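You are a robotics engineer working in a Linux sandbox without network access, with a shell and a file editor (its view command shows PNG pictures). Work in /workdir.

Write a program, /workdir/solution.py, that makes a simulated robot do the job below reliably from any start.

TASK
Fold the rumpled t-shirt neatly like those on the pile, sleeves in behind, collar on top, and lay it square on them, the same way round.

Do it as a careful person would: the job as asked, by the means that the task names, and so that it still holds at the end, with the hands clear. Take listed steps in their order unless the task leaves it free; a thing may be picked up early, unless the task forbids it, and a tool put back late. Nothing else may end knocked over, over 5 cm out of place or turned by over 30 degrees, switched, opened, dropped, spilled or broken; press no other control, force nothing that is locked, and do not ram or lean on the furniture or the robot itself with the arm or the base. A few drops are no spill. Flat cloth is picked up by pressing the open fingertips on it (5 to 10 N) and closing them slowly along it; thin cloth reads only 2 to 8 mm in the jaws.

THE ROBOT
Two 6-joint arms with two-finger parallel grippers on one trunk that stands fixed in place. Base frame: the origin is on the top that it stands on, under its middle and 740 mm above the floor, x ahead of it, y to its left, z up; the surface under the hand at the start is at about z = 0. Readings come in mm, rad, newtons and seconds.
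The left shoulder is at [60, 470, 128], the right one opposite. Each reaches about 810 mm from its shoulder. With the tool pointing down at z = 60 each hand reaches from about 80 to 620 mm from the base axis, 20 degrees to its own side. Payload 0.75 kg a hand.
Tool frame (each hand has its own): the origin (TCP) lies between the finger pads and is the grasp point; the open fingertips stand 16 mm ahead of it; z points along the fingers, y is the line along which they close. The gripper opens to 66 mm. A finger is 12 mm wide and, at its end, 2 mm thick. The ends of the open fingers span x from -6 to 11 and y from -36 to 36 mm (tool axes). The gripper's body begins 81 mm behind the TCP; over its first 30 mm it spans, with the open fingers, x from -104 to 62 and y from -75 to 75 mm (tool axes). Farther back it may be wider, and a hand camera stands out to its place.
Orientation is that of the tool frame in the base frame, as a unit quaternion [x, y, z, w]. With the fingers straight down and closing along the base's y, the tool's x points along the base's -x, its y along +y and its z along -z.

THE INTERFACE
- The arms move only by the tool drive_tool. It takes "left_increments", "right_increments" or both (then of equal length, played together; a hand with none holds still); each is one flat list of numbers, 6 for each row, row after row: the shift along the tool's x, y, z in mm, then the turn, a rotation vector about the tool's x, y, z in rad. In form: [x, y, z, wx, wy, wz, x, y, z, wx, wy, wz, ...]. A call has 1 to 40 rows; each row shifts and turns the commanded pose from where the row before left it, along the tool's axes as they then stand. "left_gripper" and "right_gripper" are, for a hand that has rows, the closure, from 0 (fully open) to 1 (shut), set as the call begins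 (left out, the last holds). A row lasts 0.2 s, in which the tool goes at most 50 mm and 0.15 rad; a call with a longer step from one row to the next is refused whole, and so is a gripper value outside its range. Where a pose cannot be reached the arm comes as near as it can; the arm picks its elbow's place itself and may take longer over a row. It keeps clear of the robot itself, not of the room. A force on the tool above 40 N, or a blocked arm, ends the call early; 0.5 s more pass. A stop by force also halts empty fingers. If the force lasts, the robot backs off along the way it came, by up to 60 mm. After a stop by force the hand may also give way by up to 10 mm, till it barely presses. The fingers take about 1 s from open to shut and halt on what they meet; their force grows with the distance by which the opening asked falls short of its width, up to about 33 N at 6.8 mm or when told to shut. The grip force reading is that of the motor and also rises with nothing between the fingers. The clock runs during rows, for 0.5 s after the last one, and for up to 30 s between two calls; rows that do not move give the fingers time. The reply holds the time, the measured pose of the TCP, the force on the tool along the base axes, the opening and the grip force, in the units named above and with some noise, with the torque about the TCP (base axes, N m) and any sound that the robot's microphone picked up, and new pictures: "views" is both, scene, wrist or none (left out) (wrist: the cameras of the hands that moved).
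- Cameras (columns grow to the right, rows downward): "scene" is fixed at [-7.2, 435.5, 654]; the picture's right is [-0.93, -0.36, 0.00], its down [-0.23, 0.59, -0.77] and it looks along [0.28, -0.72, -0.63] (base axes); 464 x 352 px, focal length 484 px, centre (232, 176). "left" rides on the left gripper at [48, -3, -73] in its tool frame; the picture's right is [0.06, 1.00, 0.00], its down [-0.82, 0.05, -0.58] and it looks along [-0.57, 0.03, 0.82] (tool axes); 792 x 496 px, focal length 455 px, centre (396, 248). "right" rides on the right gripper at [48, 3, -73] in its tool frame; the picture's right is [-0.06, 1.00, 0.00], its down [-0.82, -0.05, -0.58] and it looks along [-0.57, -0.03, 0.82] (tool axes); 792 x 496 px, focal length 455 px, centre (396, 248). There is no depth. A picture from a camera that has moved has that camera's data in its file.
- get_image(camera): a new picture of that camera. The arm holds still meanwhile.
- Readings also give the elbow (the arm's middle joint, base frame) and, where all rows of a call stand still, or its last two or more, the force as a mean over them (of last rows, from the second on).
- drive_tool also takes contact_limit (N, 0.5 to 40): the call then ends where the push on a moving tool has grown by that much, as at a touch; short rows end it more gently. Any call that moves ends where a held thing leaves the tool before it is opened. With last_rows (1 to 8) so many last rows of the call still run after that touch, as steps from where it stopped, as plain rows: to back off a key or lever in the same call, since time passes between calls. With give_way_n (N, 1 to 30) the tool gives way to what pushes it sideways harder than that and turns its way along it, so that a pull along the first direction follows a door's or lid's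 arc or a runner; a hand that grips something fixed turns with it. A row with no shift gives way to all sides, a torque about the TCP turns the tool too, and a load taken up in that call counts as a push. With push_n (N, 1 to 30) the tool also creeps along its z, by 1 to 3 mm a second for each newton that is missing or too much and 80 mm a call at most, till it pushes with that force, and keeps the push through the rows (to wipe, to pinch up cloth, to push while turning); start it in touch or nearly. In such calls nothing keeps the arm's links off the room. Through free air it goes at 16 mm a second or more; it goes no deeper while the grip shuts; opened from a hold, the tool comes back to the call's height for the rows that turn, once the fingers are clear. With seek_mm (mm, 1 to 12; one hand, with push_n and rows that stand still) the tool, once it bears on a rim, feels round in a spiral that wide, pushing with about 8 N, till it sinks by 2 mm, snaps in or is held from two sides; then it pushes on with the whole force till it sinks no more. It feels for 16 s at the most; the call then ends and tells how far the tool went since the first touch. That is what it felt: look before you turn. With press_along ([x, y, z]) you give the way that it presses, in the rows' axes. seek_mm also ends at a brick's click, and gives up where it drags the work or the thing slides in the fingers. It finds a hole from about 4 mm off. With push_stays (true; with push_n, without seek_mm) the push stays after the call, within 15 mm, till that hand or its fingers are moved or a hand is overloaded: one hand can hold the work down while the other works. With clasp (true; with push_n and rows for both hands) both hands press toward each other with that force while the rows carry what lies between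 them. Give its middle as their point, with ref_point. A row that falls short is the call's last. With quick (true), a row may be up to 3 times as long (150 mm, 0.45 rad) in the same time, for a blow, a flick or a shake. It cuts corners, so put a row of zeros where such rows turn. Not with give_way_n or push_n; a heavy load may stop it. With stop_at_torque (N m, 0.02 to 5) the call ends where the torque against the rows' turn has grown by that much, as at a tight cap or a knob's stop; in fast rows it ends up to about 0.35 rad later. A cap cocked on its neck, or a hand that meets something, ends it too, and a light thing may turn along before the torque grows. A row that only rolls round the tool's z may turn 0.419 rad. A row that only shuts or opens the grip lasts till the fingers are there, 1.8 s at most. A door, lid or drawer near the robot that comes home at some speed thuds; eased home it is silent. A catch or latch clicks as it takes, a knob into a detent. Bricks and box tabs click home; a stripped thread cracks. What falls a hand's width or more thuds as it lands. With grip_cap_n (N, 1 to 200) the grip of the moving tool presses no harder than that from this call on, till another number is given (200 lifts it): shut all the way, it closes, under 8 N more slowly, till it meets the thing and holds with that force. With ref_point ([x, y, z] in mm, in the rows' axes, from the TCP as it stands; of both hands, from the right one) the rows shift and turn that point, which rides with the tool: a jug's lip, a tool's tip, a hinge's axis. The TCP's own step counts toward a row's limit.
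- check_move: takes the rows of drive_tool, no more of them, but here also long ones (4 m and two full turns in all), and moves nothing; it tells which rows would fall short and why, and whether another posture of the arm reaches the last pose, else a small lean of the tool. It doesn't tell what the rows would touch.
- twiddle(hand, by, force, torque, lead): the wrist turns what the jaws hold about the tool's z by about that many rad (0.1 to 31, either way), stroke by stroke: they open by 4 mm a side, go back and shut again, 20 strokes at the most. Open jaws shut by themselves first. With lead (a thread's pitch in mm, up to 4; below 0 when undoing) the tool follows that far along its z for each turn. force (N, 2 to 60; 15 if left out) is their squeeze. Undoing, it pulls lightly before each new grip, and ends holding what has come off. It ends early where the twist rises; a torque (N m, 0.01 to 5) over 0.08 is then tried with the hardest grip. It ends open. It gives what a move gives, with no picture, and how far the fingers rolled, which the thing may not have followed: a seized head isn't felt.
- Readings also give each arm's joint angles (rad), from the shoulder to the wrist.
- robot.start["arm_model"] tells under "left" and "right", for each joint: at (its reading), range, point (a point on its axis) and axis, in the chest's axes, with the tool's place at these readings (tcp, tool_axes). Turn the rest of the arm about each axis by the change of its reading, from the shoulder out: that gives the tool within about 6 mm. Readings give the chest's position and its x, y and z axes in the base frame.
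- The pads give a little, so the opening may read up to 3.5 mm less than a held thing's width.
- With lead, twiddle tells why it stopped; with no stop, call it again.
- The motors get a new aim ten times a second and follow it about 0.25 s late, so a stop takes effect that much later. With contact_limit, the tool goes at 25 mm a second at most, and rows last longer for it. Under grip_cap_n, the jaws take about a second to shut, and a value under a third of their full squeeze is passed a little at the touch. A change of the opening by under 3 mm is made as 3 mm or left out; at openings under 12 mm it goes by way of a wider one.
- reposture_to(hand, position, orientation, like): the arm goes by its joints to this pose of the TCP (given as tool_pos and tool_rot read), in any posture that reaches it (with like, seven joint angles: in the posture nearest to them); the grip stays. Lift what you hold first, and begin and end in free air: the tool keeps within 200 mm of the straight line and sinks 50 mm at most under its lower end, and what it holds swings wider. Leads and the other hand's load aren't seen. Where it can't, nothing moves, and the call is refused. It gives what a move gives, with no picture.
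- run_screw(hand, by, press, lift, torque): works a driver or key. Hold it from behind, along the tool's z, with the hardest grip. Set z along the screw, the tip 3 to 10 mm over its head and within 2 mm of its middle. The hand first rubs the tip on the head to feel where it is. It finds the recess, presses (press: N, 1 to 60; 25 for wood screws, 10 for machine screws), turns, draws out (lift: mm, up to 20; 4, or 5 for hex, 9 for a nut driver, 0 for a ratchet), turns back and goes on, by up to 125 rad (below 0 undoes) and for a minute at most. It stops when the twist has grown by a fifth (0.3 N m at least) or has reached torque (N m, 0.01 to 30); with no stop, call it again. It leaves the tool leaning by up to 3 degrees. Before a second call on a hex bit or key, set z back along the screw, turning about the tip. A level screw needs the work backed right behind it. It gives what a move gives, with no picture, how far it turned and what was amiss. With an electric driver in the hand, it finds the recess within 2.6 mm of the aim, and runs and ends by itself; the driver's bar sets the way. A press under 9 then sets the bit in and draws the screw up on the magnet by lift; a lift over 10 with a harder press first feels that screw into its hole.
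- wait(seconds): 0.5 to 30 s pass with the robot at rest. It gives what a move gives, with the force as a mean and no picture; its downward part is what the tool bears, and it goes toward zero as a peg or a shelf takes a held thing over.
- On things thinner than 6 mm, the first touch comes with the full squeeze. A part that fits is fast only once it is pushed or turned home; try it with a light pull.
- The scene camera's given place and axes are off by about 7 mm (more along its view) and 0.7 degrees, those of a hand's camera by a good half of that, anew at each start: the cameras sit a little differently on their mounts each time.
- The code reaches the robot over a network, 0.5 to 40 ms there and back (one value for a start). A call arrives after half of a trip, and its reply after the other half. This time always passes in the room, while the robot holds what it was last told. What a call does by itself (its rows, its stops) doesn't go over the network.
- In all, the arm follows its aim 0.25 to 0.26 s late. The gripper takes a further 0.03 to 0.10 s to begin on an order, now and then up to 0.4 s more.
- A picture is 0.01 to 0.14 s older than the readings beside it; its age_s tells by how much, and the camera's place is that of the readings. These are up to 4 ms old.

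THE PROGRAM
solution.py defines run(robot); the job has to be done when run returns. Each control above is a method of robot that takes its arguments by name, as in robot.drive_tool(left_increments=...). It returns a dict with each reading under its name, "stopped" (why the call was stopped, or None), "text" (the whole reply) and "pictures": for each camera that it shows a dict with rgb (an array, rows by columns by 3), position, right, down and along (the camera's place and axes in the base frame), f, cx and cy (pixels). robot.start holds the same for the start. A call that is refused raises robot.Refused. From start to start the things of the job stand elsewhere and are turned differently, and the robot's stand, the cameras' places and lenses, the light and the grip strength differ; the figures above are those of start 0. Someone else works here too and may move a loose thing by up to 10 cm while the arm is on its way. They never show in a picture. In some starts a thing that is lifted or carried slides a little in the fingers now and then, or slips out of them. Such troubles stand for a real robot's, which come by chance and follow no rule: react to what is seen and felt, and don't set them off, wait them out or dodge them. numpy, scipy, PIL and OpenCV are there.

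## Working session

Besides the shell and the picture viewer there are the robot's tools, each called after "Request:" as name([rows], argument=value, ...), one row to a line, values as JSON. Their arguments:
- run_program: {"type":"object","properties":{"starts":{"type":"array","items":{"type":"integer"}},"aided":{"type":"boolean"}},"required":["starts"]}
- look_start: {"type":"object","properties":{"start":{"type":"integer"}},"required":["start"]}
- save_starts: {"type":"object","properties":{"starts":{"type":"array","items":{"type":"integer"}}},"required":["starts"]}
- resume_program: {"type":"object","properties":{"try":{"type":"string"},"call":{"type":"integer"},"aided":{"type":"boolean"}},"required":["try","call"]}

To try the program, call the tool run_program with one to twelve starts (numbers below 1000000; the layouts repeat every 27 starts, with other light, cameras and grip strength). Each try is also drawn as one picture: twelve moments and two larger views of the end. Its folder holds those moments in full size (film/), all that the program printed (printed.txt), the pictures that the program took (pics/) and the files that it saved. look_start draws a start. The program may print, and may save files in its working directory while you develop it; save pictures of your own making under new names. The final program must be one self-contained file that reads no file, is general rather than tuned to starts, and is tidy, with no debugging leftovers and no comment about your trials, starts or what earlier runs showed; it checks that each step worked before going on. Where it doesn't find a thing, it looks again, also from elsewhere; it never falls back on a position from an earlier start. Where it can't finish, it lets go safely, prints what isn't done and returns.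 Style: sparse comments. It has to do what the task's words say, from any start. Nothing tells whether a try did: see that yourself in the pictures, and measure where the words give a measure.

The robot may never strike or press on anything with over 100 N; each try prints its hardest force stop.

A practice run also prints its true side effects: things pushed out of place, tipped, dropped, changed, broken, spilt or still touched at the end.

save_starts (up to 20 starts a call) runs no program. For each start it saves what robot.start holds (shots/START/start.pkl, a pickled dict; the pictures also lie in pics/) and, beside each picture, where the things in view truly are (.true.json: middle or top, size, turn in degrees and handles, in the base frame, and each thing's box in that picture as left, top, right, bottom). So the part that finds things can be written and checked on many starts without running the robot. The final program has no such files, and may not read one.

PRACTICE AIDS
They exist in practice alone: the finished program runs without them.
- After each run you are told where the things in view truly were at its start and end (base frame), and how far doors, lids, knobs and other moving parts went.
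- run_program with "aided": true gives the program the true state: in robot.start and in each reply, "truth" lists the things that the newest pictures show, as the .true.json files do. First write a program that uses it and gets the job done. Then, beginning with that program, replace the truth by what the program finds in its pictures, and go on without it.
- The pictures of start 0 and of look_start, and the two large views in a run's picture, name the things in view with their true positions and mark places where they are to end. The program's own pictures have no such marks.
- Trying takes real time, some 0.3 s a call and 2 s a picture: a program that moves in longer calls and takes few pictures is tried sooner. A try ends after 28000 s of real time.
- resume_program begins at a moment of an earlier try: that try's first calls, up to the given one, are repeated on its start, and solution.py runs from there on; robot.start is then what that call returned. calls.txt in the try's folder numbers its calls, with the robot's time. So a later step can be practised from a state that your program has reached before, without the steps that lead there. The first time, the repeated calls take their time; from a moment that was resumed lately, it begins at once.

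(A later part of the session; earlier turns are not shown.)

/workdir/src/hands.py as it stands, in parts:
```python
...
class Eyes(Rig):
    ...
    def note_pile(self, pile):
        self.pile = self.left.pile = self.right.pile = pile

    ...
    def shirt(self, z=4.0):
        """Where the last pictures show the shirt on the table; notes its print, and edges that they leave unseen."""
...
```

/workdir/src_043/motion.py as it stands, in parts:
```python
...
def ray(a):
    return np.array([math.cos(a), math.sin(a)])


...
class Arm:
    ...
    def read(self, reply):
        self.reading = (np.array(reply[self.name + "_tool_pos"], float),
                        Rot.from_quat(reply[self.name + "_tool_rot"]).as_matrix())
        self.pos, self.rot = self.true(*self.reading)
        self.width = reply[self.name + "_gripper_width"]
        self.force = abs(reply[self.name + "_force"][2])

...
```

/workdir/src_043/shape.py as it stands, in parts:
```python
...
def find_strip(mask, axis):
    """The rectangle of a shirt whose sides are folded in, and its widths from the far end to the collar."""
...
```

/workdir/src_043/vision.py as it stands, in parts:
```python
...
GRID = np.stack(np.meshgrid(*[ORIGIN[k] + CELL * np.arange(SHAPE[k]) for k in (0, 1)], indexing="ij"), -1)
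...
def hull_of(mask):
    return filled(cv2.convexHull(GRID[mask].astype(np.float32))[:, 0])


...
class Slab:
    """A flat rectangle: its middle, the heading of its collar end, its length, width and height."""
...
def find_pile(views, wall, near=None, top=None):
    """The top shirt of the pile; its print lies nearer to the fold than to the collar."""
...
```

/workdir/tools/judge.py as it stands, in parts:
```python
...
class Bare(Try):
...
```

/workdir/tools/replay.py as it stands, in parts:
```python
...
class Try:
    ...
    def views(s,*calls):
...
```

```bash
cd /workdir && cp solution.py final_044.py && OMP_NUM_THREADS=1 python3 tools/judge.py 044 "148:228,-233,-114 149:186,-212,-115 150:213,-181,-69 151:177,-183,-75 152:201,-214,-75 153:247,-282,-107 154:256,-220,-89 155:254,-275,-68 156:236,-271,-74 157:234,-202,-97 158:124,-230,-100 159:108,-223,-89"
```

```text
148 size 226 x 196  beyond the pile: collar -0 fold -3 left -11 right 18  print [-10. -23.] turn 3 top 64.0
149 size 221 x 195  beyond the pile: collar -9 fold 1 left -2 right 8  print [-22. -22.] turn 0 top 73.0
150 size 229 x 190  beyond the pile: collar 3 fold -3 left 1 right 0  print [-17. -10.] turn -1 top 70.0
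151 size 223 x 196  beyond the pile: collar 3 fold -10 left 5 right 2  print [-10.  -6.] turn -2 top 67.0
152 size 222 x 196  beyond the pile: collar -5 fold -2 left 3 right 3  print [-13. -14.] turn 0 top 73.0
153 size 225 x 202  beyond the pile: collar -5 fold 1 left -2 right 15  print [-18. -26.] turn 6 top 70.0
154 size 230 x 191  beyond the pile: collar -9 fold 10 left 0 right 1  print [-25. -13.] turn -5 top 70.0
155 size 236 x 192  beyond the pile: collar 3 fold 3 left 6 right -3  print [-25.  -7.] turn -4 top 79.0
156 size 232 x 201  beyond the pile: collar 6 fold -3 left 3 right 9  print [-11. -19.] turn 3 top 67.0
157 size 229 x 196  beyond the pile: collar 0 fold 0 left -1 right 8  print [-17. -28.] turn 1 top 73.0
158 size 226 x 194  beyond the pile: collar -1 fold -3 left 1 right 4  print [-16. -13.] turn 0 top 73.0
159 size 224 x 197  beyond the pile: collar 12 fold -17 left 4 right 4  print [ -0. -21.] turn 5 top 82.0
```

View /workdir/view/a.png

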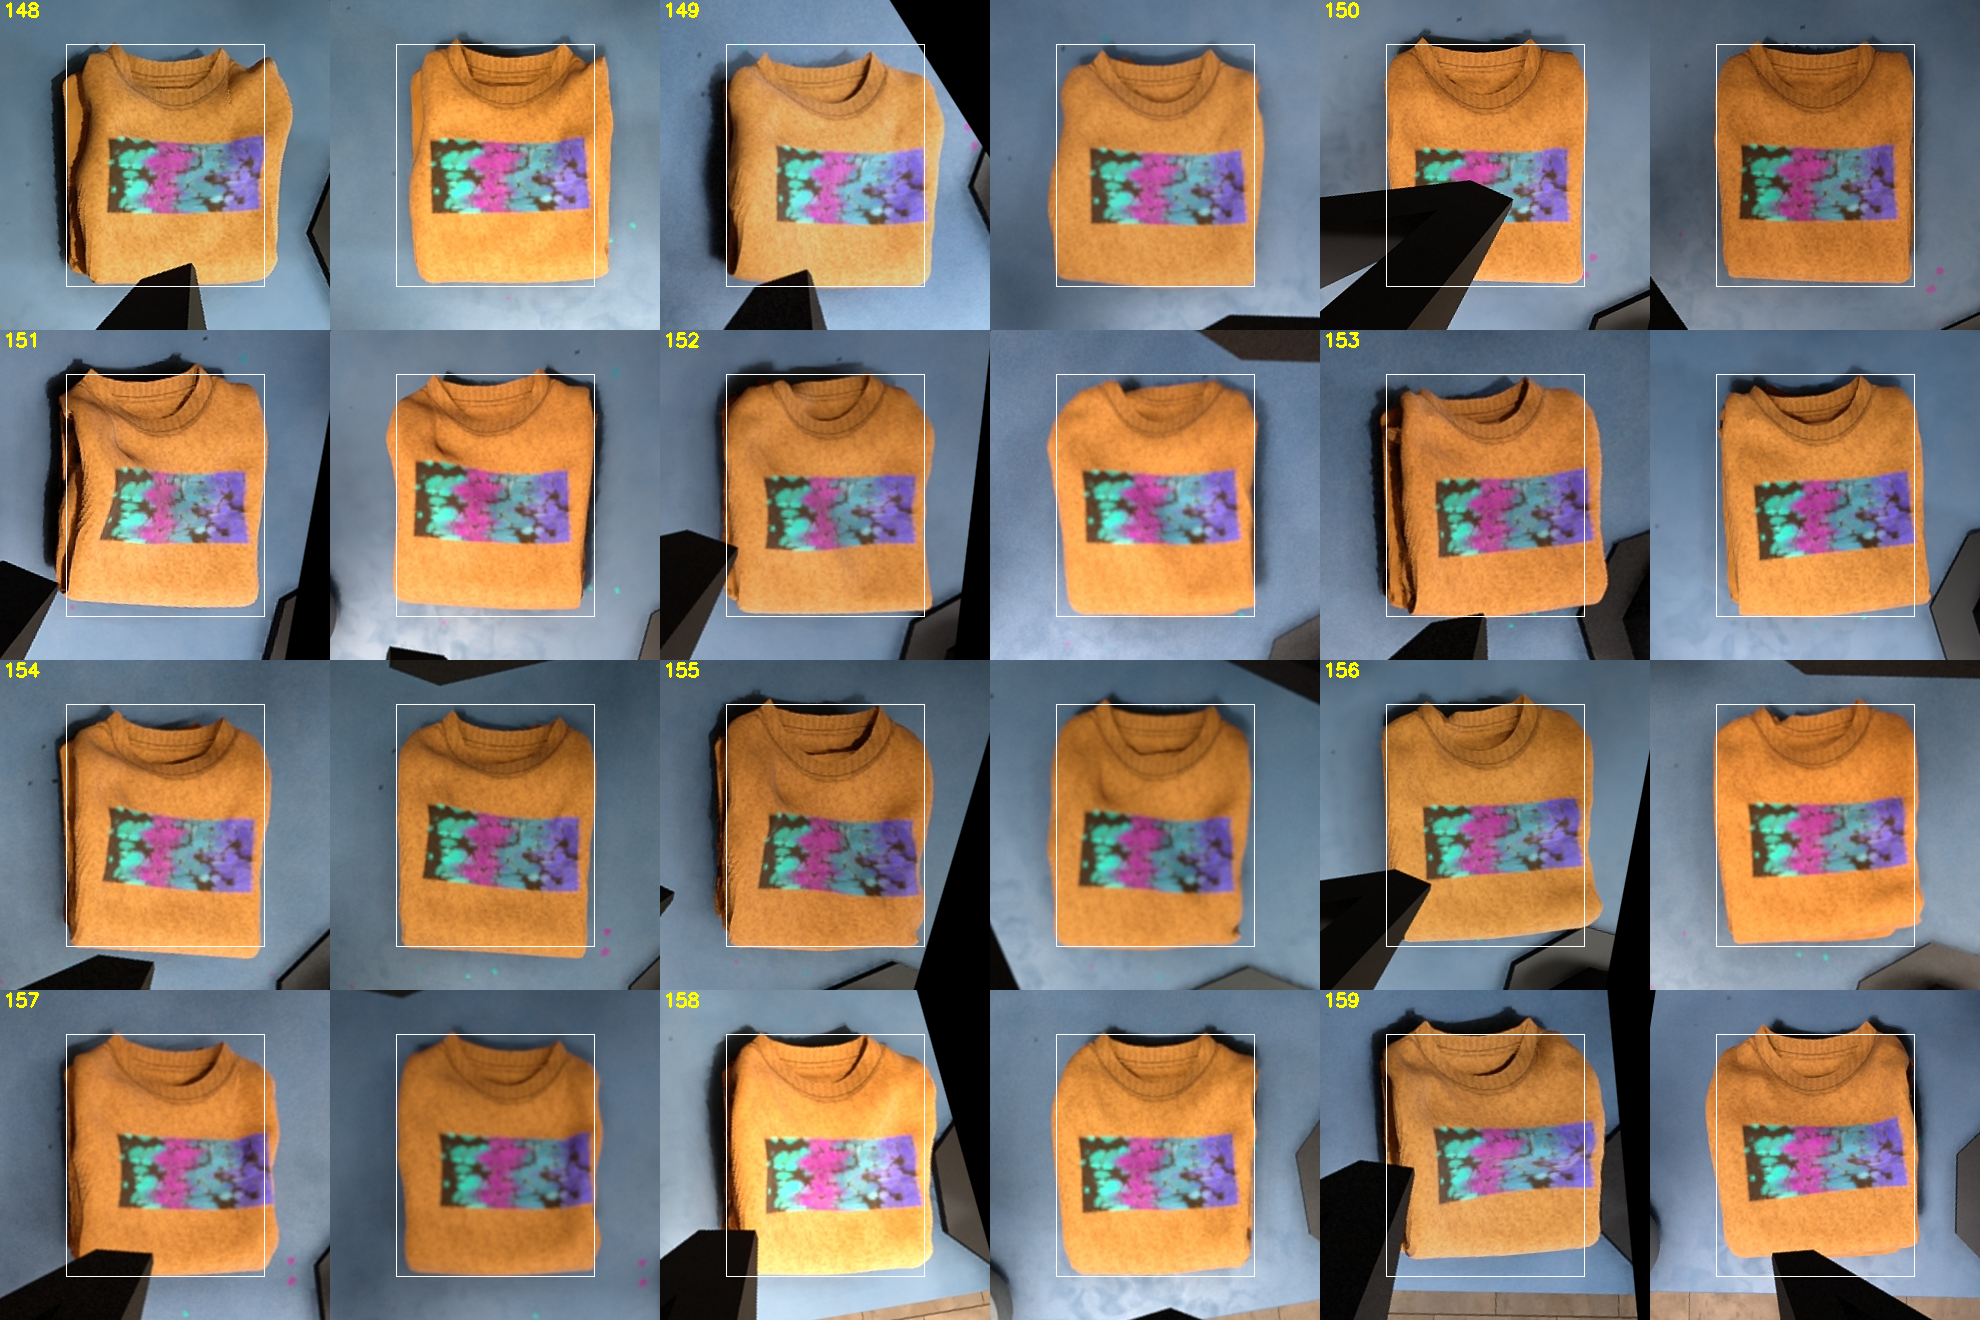

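```bash
cd /workdir && cat tools/story.py; OMP_NUM_THREADS=1 python3 tools/story.py 044 "149:186,-212,-115" 2>&1 | tail -50
```

```text
"""story.py RUN start:x,y,yaw : plan of every look of an unlogged try"""
src=open('/workdir/tools/judge.py').read(); exec(src[:src.index('def one(')])
tiles=[]
for e in sys.argv[2].split():
    k,t=e.split(':'); x,y,w=map(float,t.split(',')); T=Bare(f'{sys.argv[1]}_start{k}'); j=T.job
    j.note_pile(Slab((x,y),np.radians(w+90),220,180,37)); j.left_end,j.right_end=650,-530
    for c in T.calls[5:]:
        j.views=T.views(c); m=j.shirt(); txt=f'{k} {c}'
        if m is not None and m.sum()*4>0.6*140000:
            s=Shirt(m); txt+=f' c{s.cover:.2f} m{s.misfit:.1f} l{s.length:.0f} s{s.strain[[COLLAR,-COLLAR,SHOULDER,HEM]].max():.0f} {int(s.has_sleeve(1))}{int(s.has_sleeve(-1))}'
        im=plan_image(j.views,4,m,[],(60,640,-100,560),0.85); cv2.putText(im,txt,(3,14),0,0.45,(0,255,255),1); tiles.append(im)
cv2.imwrite('/workdir/view/a.png',tile(tiles,7))
```

View /workdir/view/a.png

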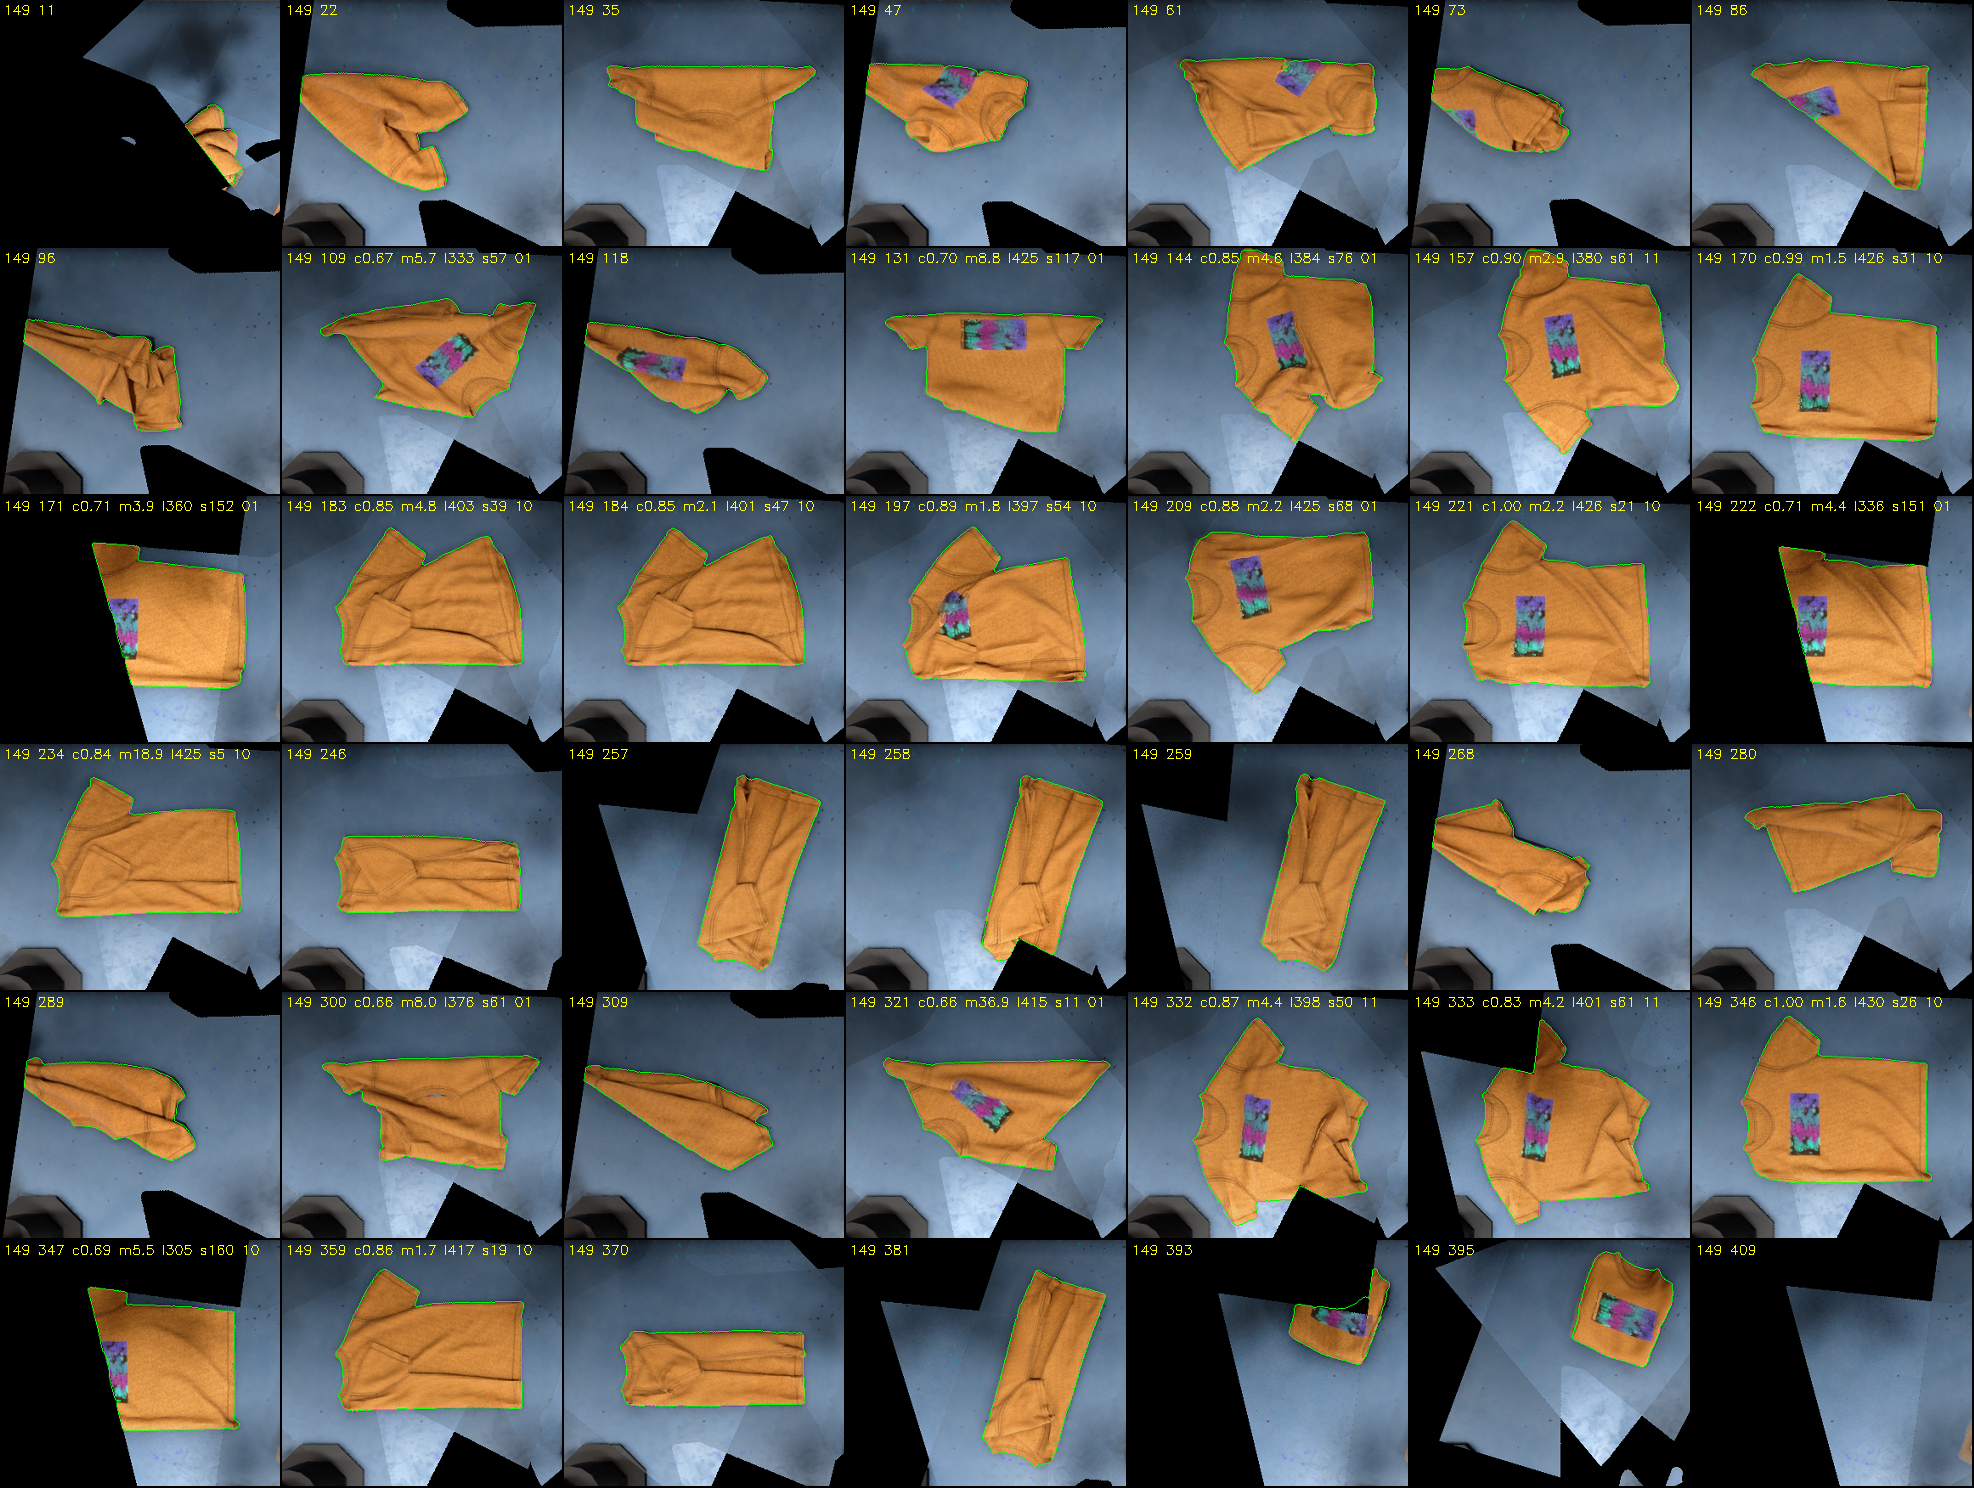

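```bash
cd /workdir && cat > tools/strips.py <<'E'
src=open('/workdir/tools/judge.py').read(); exec(src[:src.index('def one(')])
def one(e):
    k,t=e.split(':'); x,y,w=map(float,t.split(',')); T=Bare(f'{sys.argv[1]}_start{k}'); j=T.job; out=[]
    p=find_pile(T.views(*T.calls[1:6]),j.wall); j.note_pile(p or Slab((x,y),np.radians(w+90),220,180,37)); j.left_end,j.right_end=650,-530
    out.append(f'{k} pile {j.pile.length:.0f} x {j.pile.width:.0f}')
    for c in T.calls[5:]:
        j.views=T.views(c); m=j.shirt(10.0)
        if m is None or j.print is not None or j.unseen.sum()>60: continue
        ev,ax=np.linalg.eigh(np.cov(GRID[m].T))
        if ev[1]/ev[0]>4.2 and m.sum()*4>55000 and m.sum()/hull_of(m).sum()>0.92:
            a=ax[:,1]*np.sign(ax[:,1]@ray(2.2)); s,wd=find_strip(m,a); out.append(f'   {c} len {s.length:.0f} yaw {s.yaw:.2f} {np.round(wd).astype(int).tolist()}')
    return '\n'.join(out)
with Pool(3) as p: print('\n'.join(p.map(one,sys.argv[2].split())))
E
OMP_NUM_THREADS=1 python3 tools/strips.py 044 "148:228,-233,-114 149:186,-212,-115 150:213,-181,-69 151:177,-183,-75 152:201,-214,-75 153:247,-282,-107 154:256,-220,-89 155:254,-275,-68 156:236,-271,-74 157:234,-202,-97 158:124,-230,-100 159:108,-223,-89"; OMP_NUM_THREADS=1 python3 tools/story.py 044 "157:234,-202,-97" 2>&1 | tail
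```

```text
148 pile 222 x 182
   94 len 430 yaw 1.54 [168, 170, 170, 168, 168, 166, 166, 164, 166, 164, 166, 168, 168, 170]
   106 len 432 yaw 2.83 [172, 176, 175, 172, 170, 169, 168, 166, 168, 166, 168, 171, 173, 174]
149 pile 218 x 177
   246 len 422 yaw 1.56 [158, 160, 160, 166, 168, 170, 170, 172, 174, 174, 176, 176, 176, 176]
   257 len 423 yaw 2.86 [198, 192, 186, 185, 182, 180, 177, 177, 177, 177, 178, 176, 177, 175]
   259 len 422 yaw 2.87 [203, 195, 187, 187, 185, 181, 180, 178, 179, 178, 178, 180, 180, 179]
   370 len 420 yaw 1.58 [164, 168, 168, 172, 172, 172, 170, 172, 172, 170, 170, 170, 168, 170]
   381 len 424 yaw 2.84 [173, 177, 179, 177, 177, 175, 174, 173, 172, 173, 171, 168, 170, 172]
150 pile 220 x 182
   95 len 428 yaw 1.60 [166, 168, 168, 168, 166, 166, 166, 168, 166, 166, 166, 168, 166, 166]
   107 len 429 yaw 2.82 [169, 172, 172, 171, 170, 169, 169, 168, 166, 168, 168, 169, 168, 170]
151 pile 220 x 181
   110 len 428 yaw 1.57 [156, 158, 164, 168, 172, 172, 170, 168, 166, 166, 166, 166, 168, 164]
   121 len 430 yaw 2.83 [162, 167, 170, 172, 172, 171, 170, 168, 165, 165, 168, 166, 167, 166]
152 pile 216 x 180
   122 len 427 yaw 1.60 [152, 156, 160, 164, 164, 164, 166, 164, 164, 164, 162, 160, 160, 160]
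   133 len 425 yaw 2.84 [167, 169, 170, 168, 169, 167, 166, 164, 163, 163, 163, 162, 161, 161]
153 pile 222 x 179
   95 len 428 yaw 1.61 [164, 164, 164, 164, 162, 164, 164, 166, 166, 164, 164, 164, 160, 158]
   107 len 428 yaw 2.83 [172, 177, 177, 174, 172, 169, 168, 168, 168, 165, 165, 165, 163, 161]
154 pile 215 x 180
   108 len 426 yaw 1.60 [164, 166, 168, 170, 168, 168, 168, 168, 170, 168, 168, 168, 166, 164]
   119 len 426 yaw 2.81 [169, 173, 174, 173, 173, 172, 172, 170, 169, 169, 168, 169, 165, 164]
155 pile 218 x 180
   147 len 424 yaw 1.58 [148, 158, 162, 162, 166, 164, 162, 162, 160, 158, 158, 158, 158, 160]
   158 len 426 yaw 2.82 [162, 170, 170, 169, 170, 167, 165, 163, 161, 161, 159, 163, 164, 163]
156 pile 218 x 182
   22 len 379 yaw 1.32 [68, 109, 184, 188, 185, 184, 182, 179, 171, 165, 157, 147, 132, 116]
   108 len 428 yaw 1.62 [165, 167, 167, 167, 168, 167, 166, 165, 164, 165, 164, 165, 165, 165]
   119 len 431 yaw 2.83 [169, 173, 173, 170, 170, 168, 168, 166, 166, 165, 165, 162, 163, 163]
157 pile 217 x 179
   94 len 425 yaw 1.60 [172, 176, 180, 178, 178, 176, 172, 166, 166, 168, 168, 168, 166, 162]
   107 len 424 yaw 2.83 [187, 189, 187, 184, 182, 178, 173, 170, 168, 169, 168, 168, 165, 161]
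   301 len 427 yaw 1.62 [162, 163, 162, 163, 166, 167, 167, 165, 166, 162, 164, 160, 159, 154]
   314 len 426 yaw 2.82 [171, 170, 172, 171, 170, 170, 168, 167, 165, 165, 165, 162, 163, 158]
158 pile 221 x 182
   97 len 426 yaw 1.57 [154, 160, 162, 162, 162, 162, 164, 164, 164, 160, 164, 162, 160, 160]
   109 len 427 yaw 2.84 [168, 172, 172, 168, 166, 167, 168, 167, 165, 163, 166, 164, 163, 161]
159 pile 219 x 180
   94 len 423 yaw 1.59 [162, 164, 158, 160, 160, 158, 158, 160, 158, 158, 156, 156, 156, 158]
   106 len 426 yaw 2.82 [164, 161, 159, 161, 161, 158, 158, 159, 160, 159, 159, 158, 159, 158]
```

View /workdir/view/a.png

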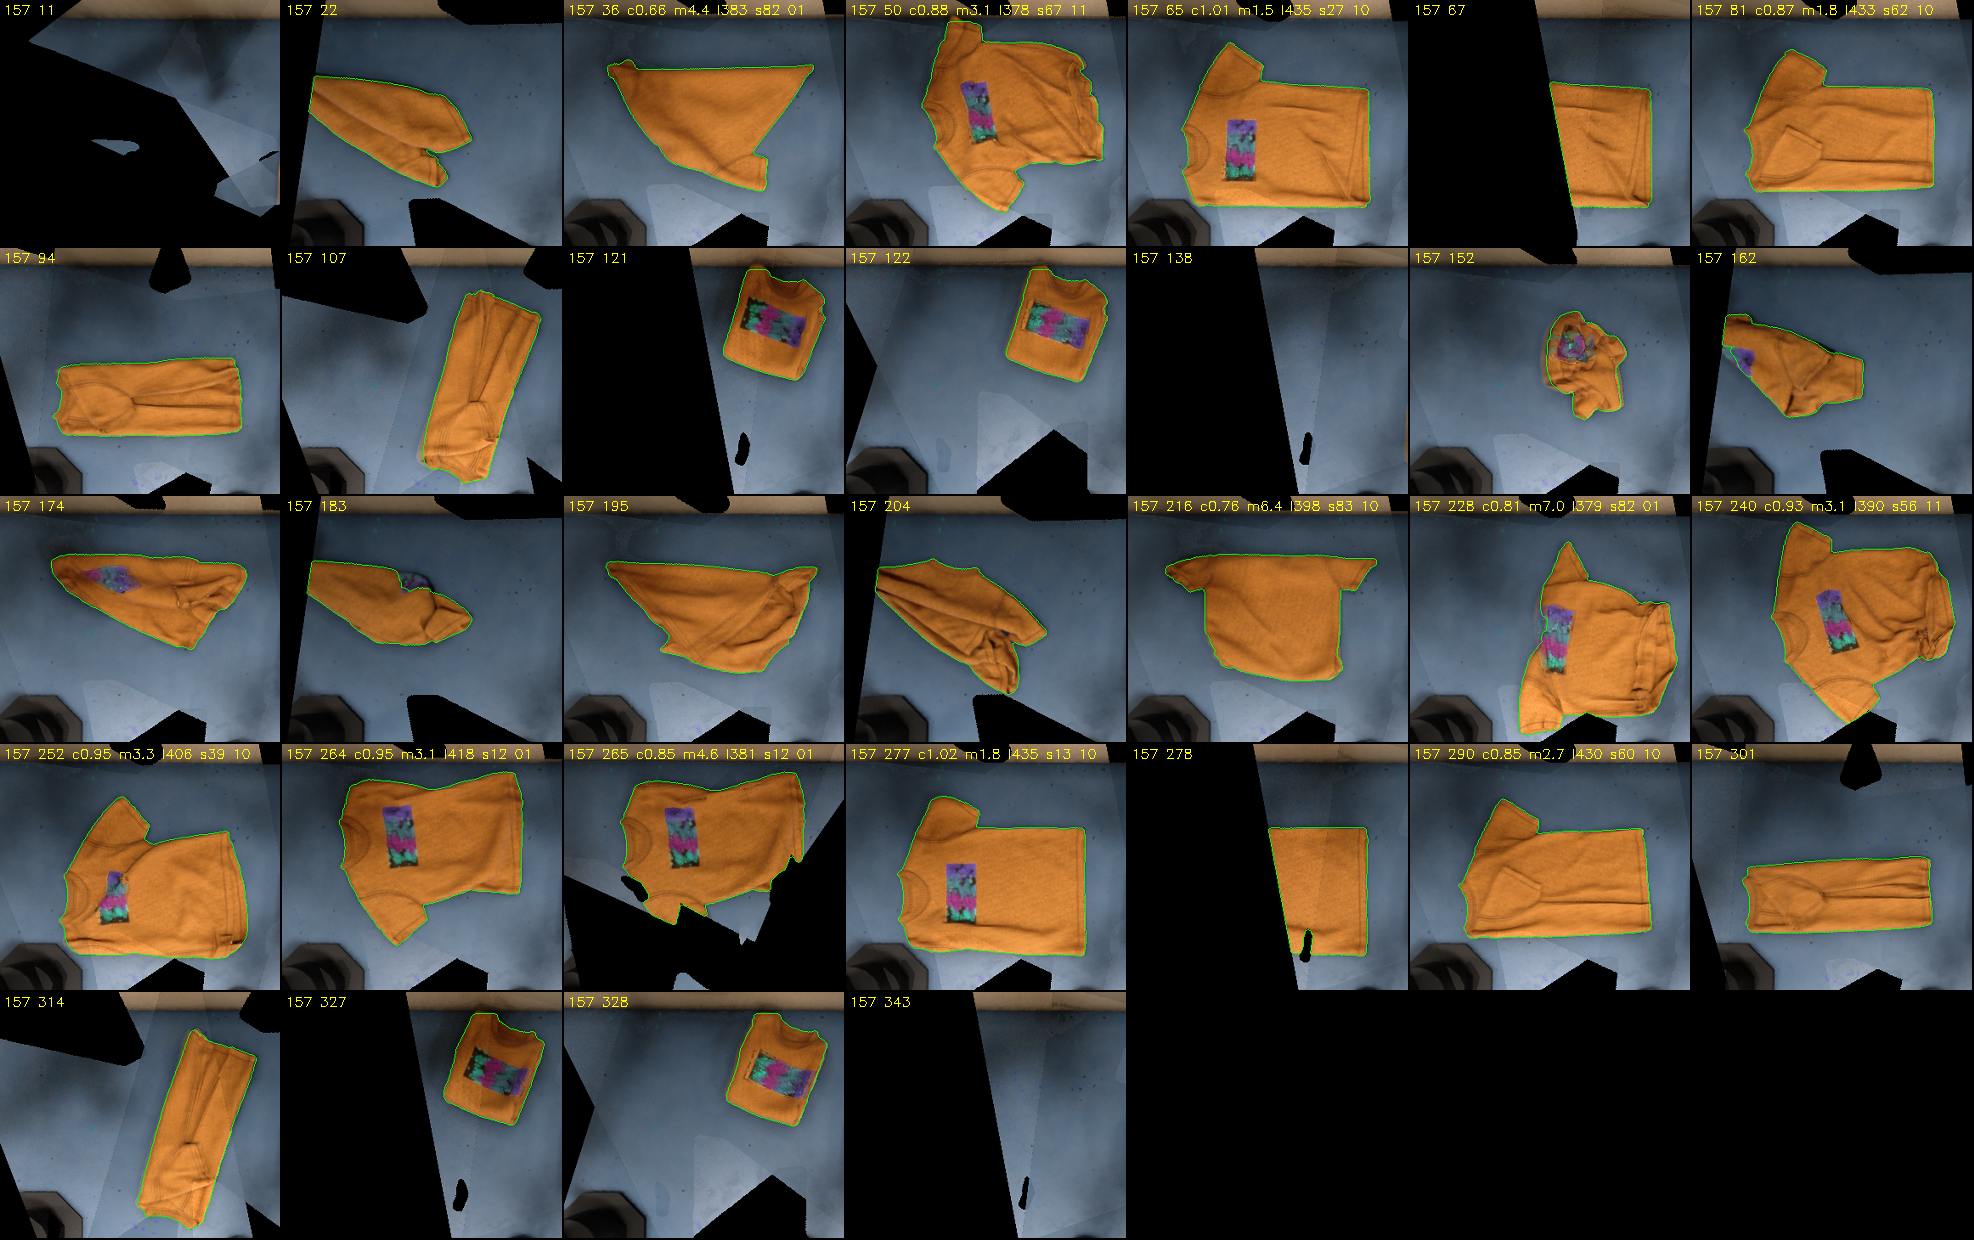

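```bash
cd /workdir && ls runs/044_start157/pics | grep -E "^1(2|3|4)" | tr '\n' ' '; python3 - <<'E'
import cv2,numpy as np
a=[cv2.imread(f'/workdir/runs/044_start157/pics/{c}_{h}.png') for c in (138,343) for h in ('left','right')]
cv2.imwrite('/workdir/view/b.png',np.vstack([np.hstack(a[:2]),np.hstack(a[2:])]))
E
```

```text
121_left.json 121_left.png 121_right.json 121_right.png 122_left.json 122_left.png 122_right.json 122_right.png 138_left.json 138_left.png 138_right.json 138_right.png 
```

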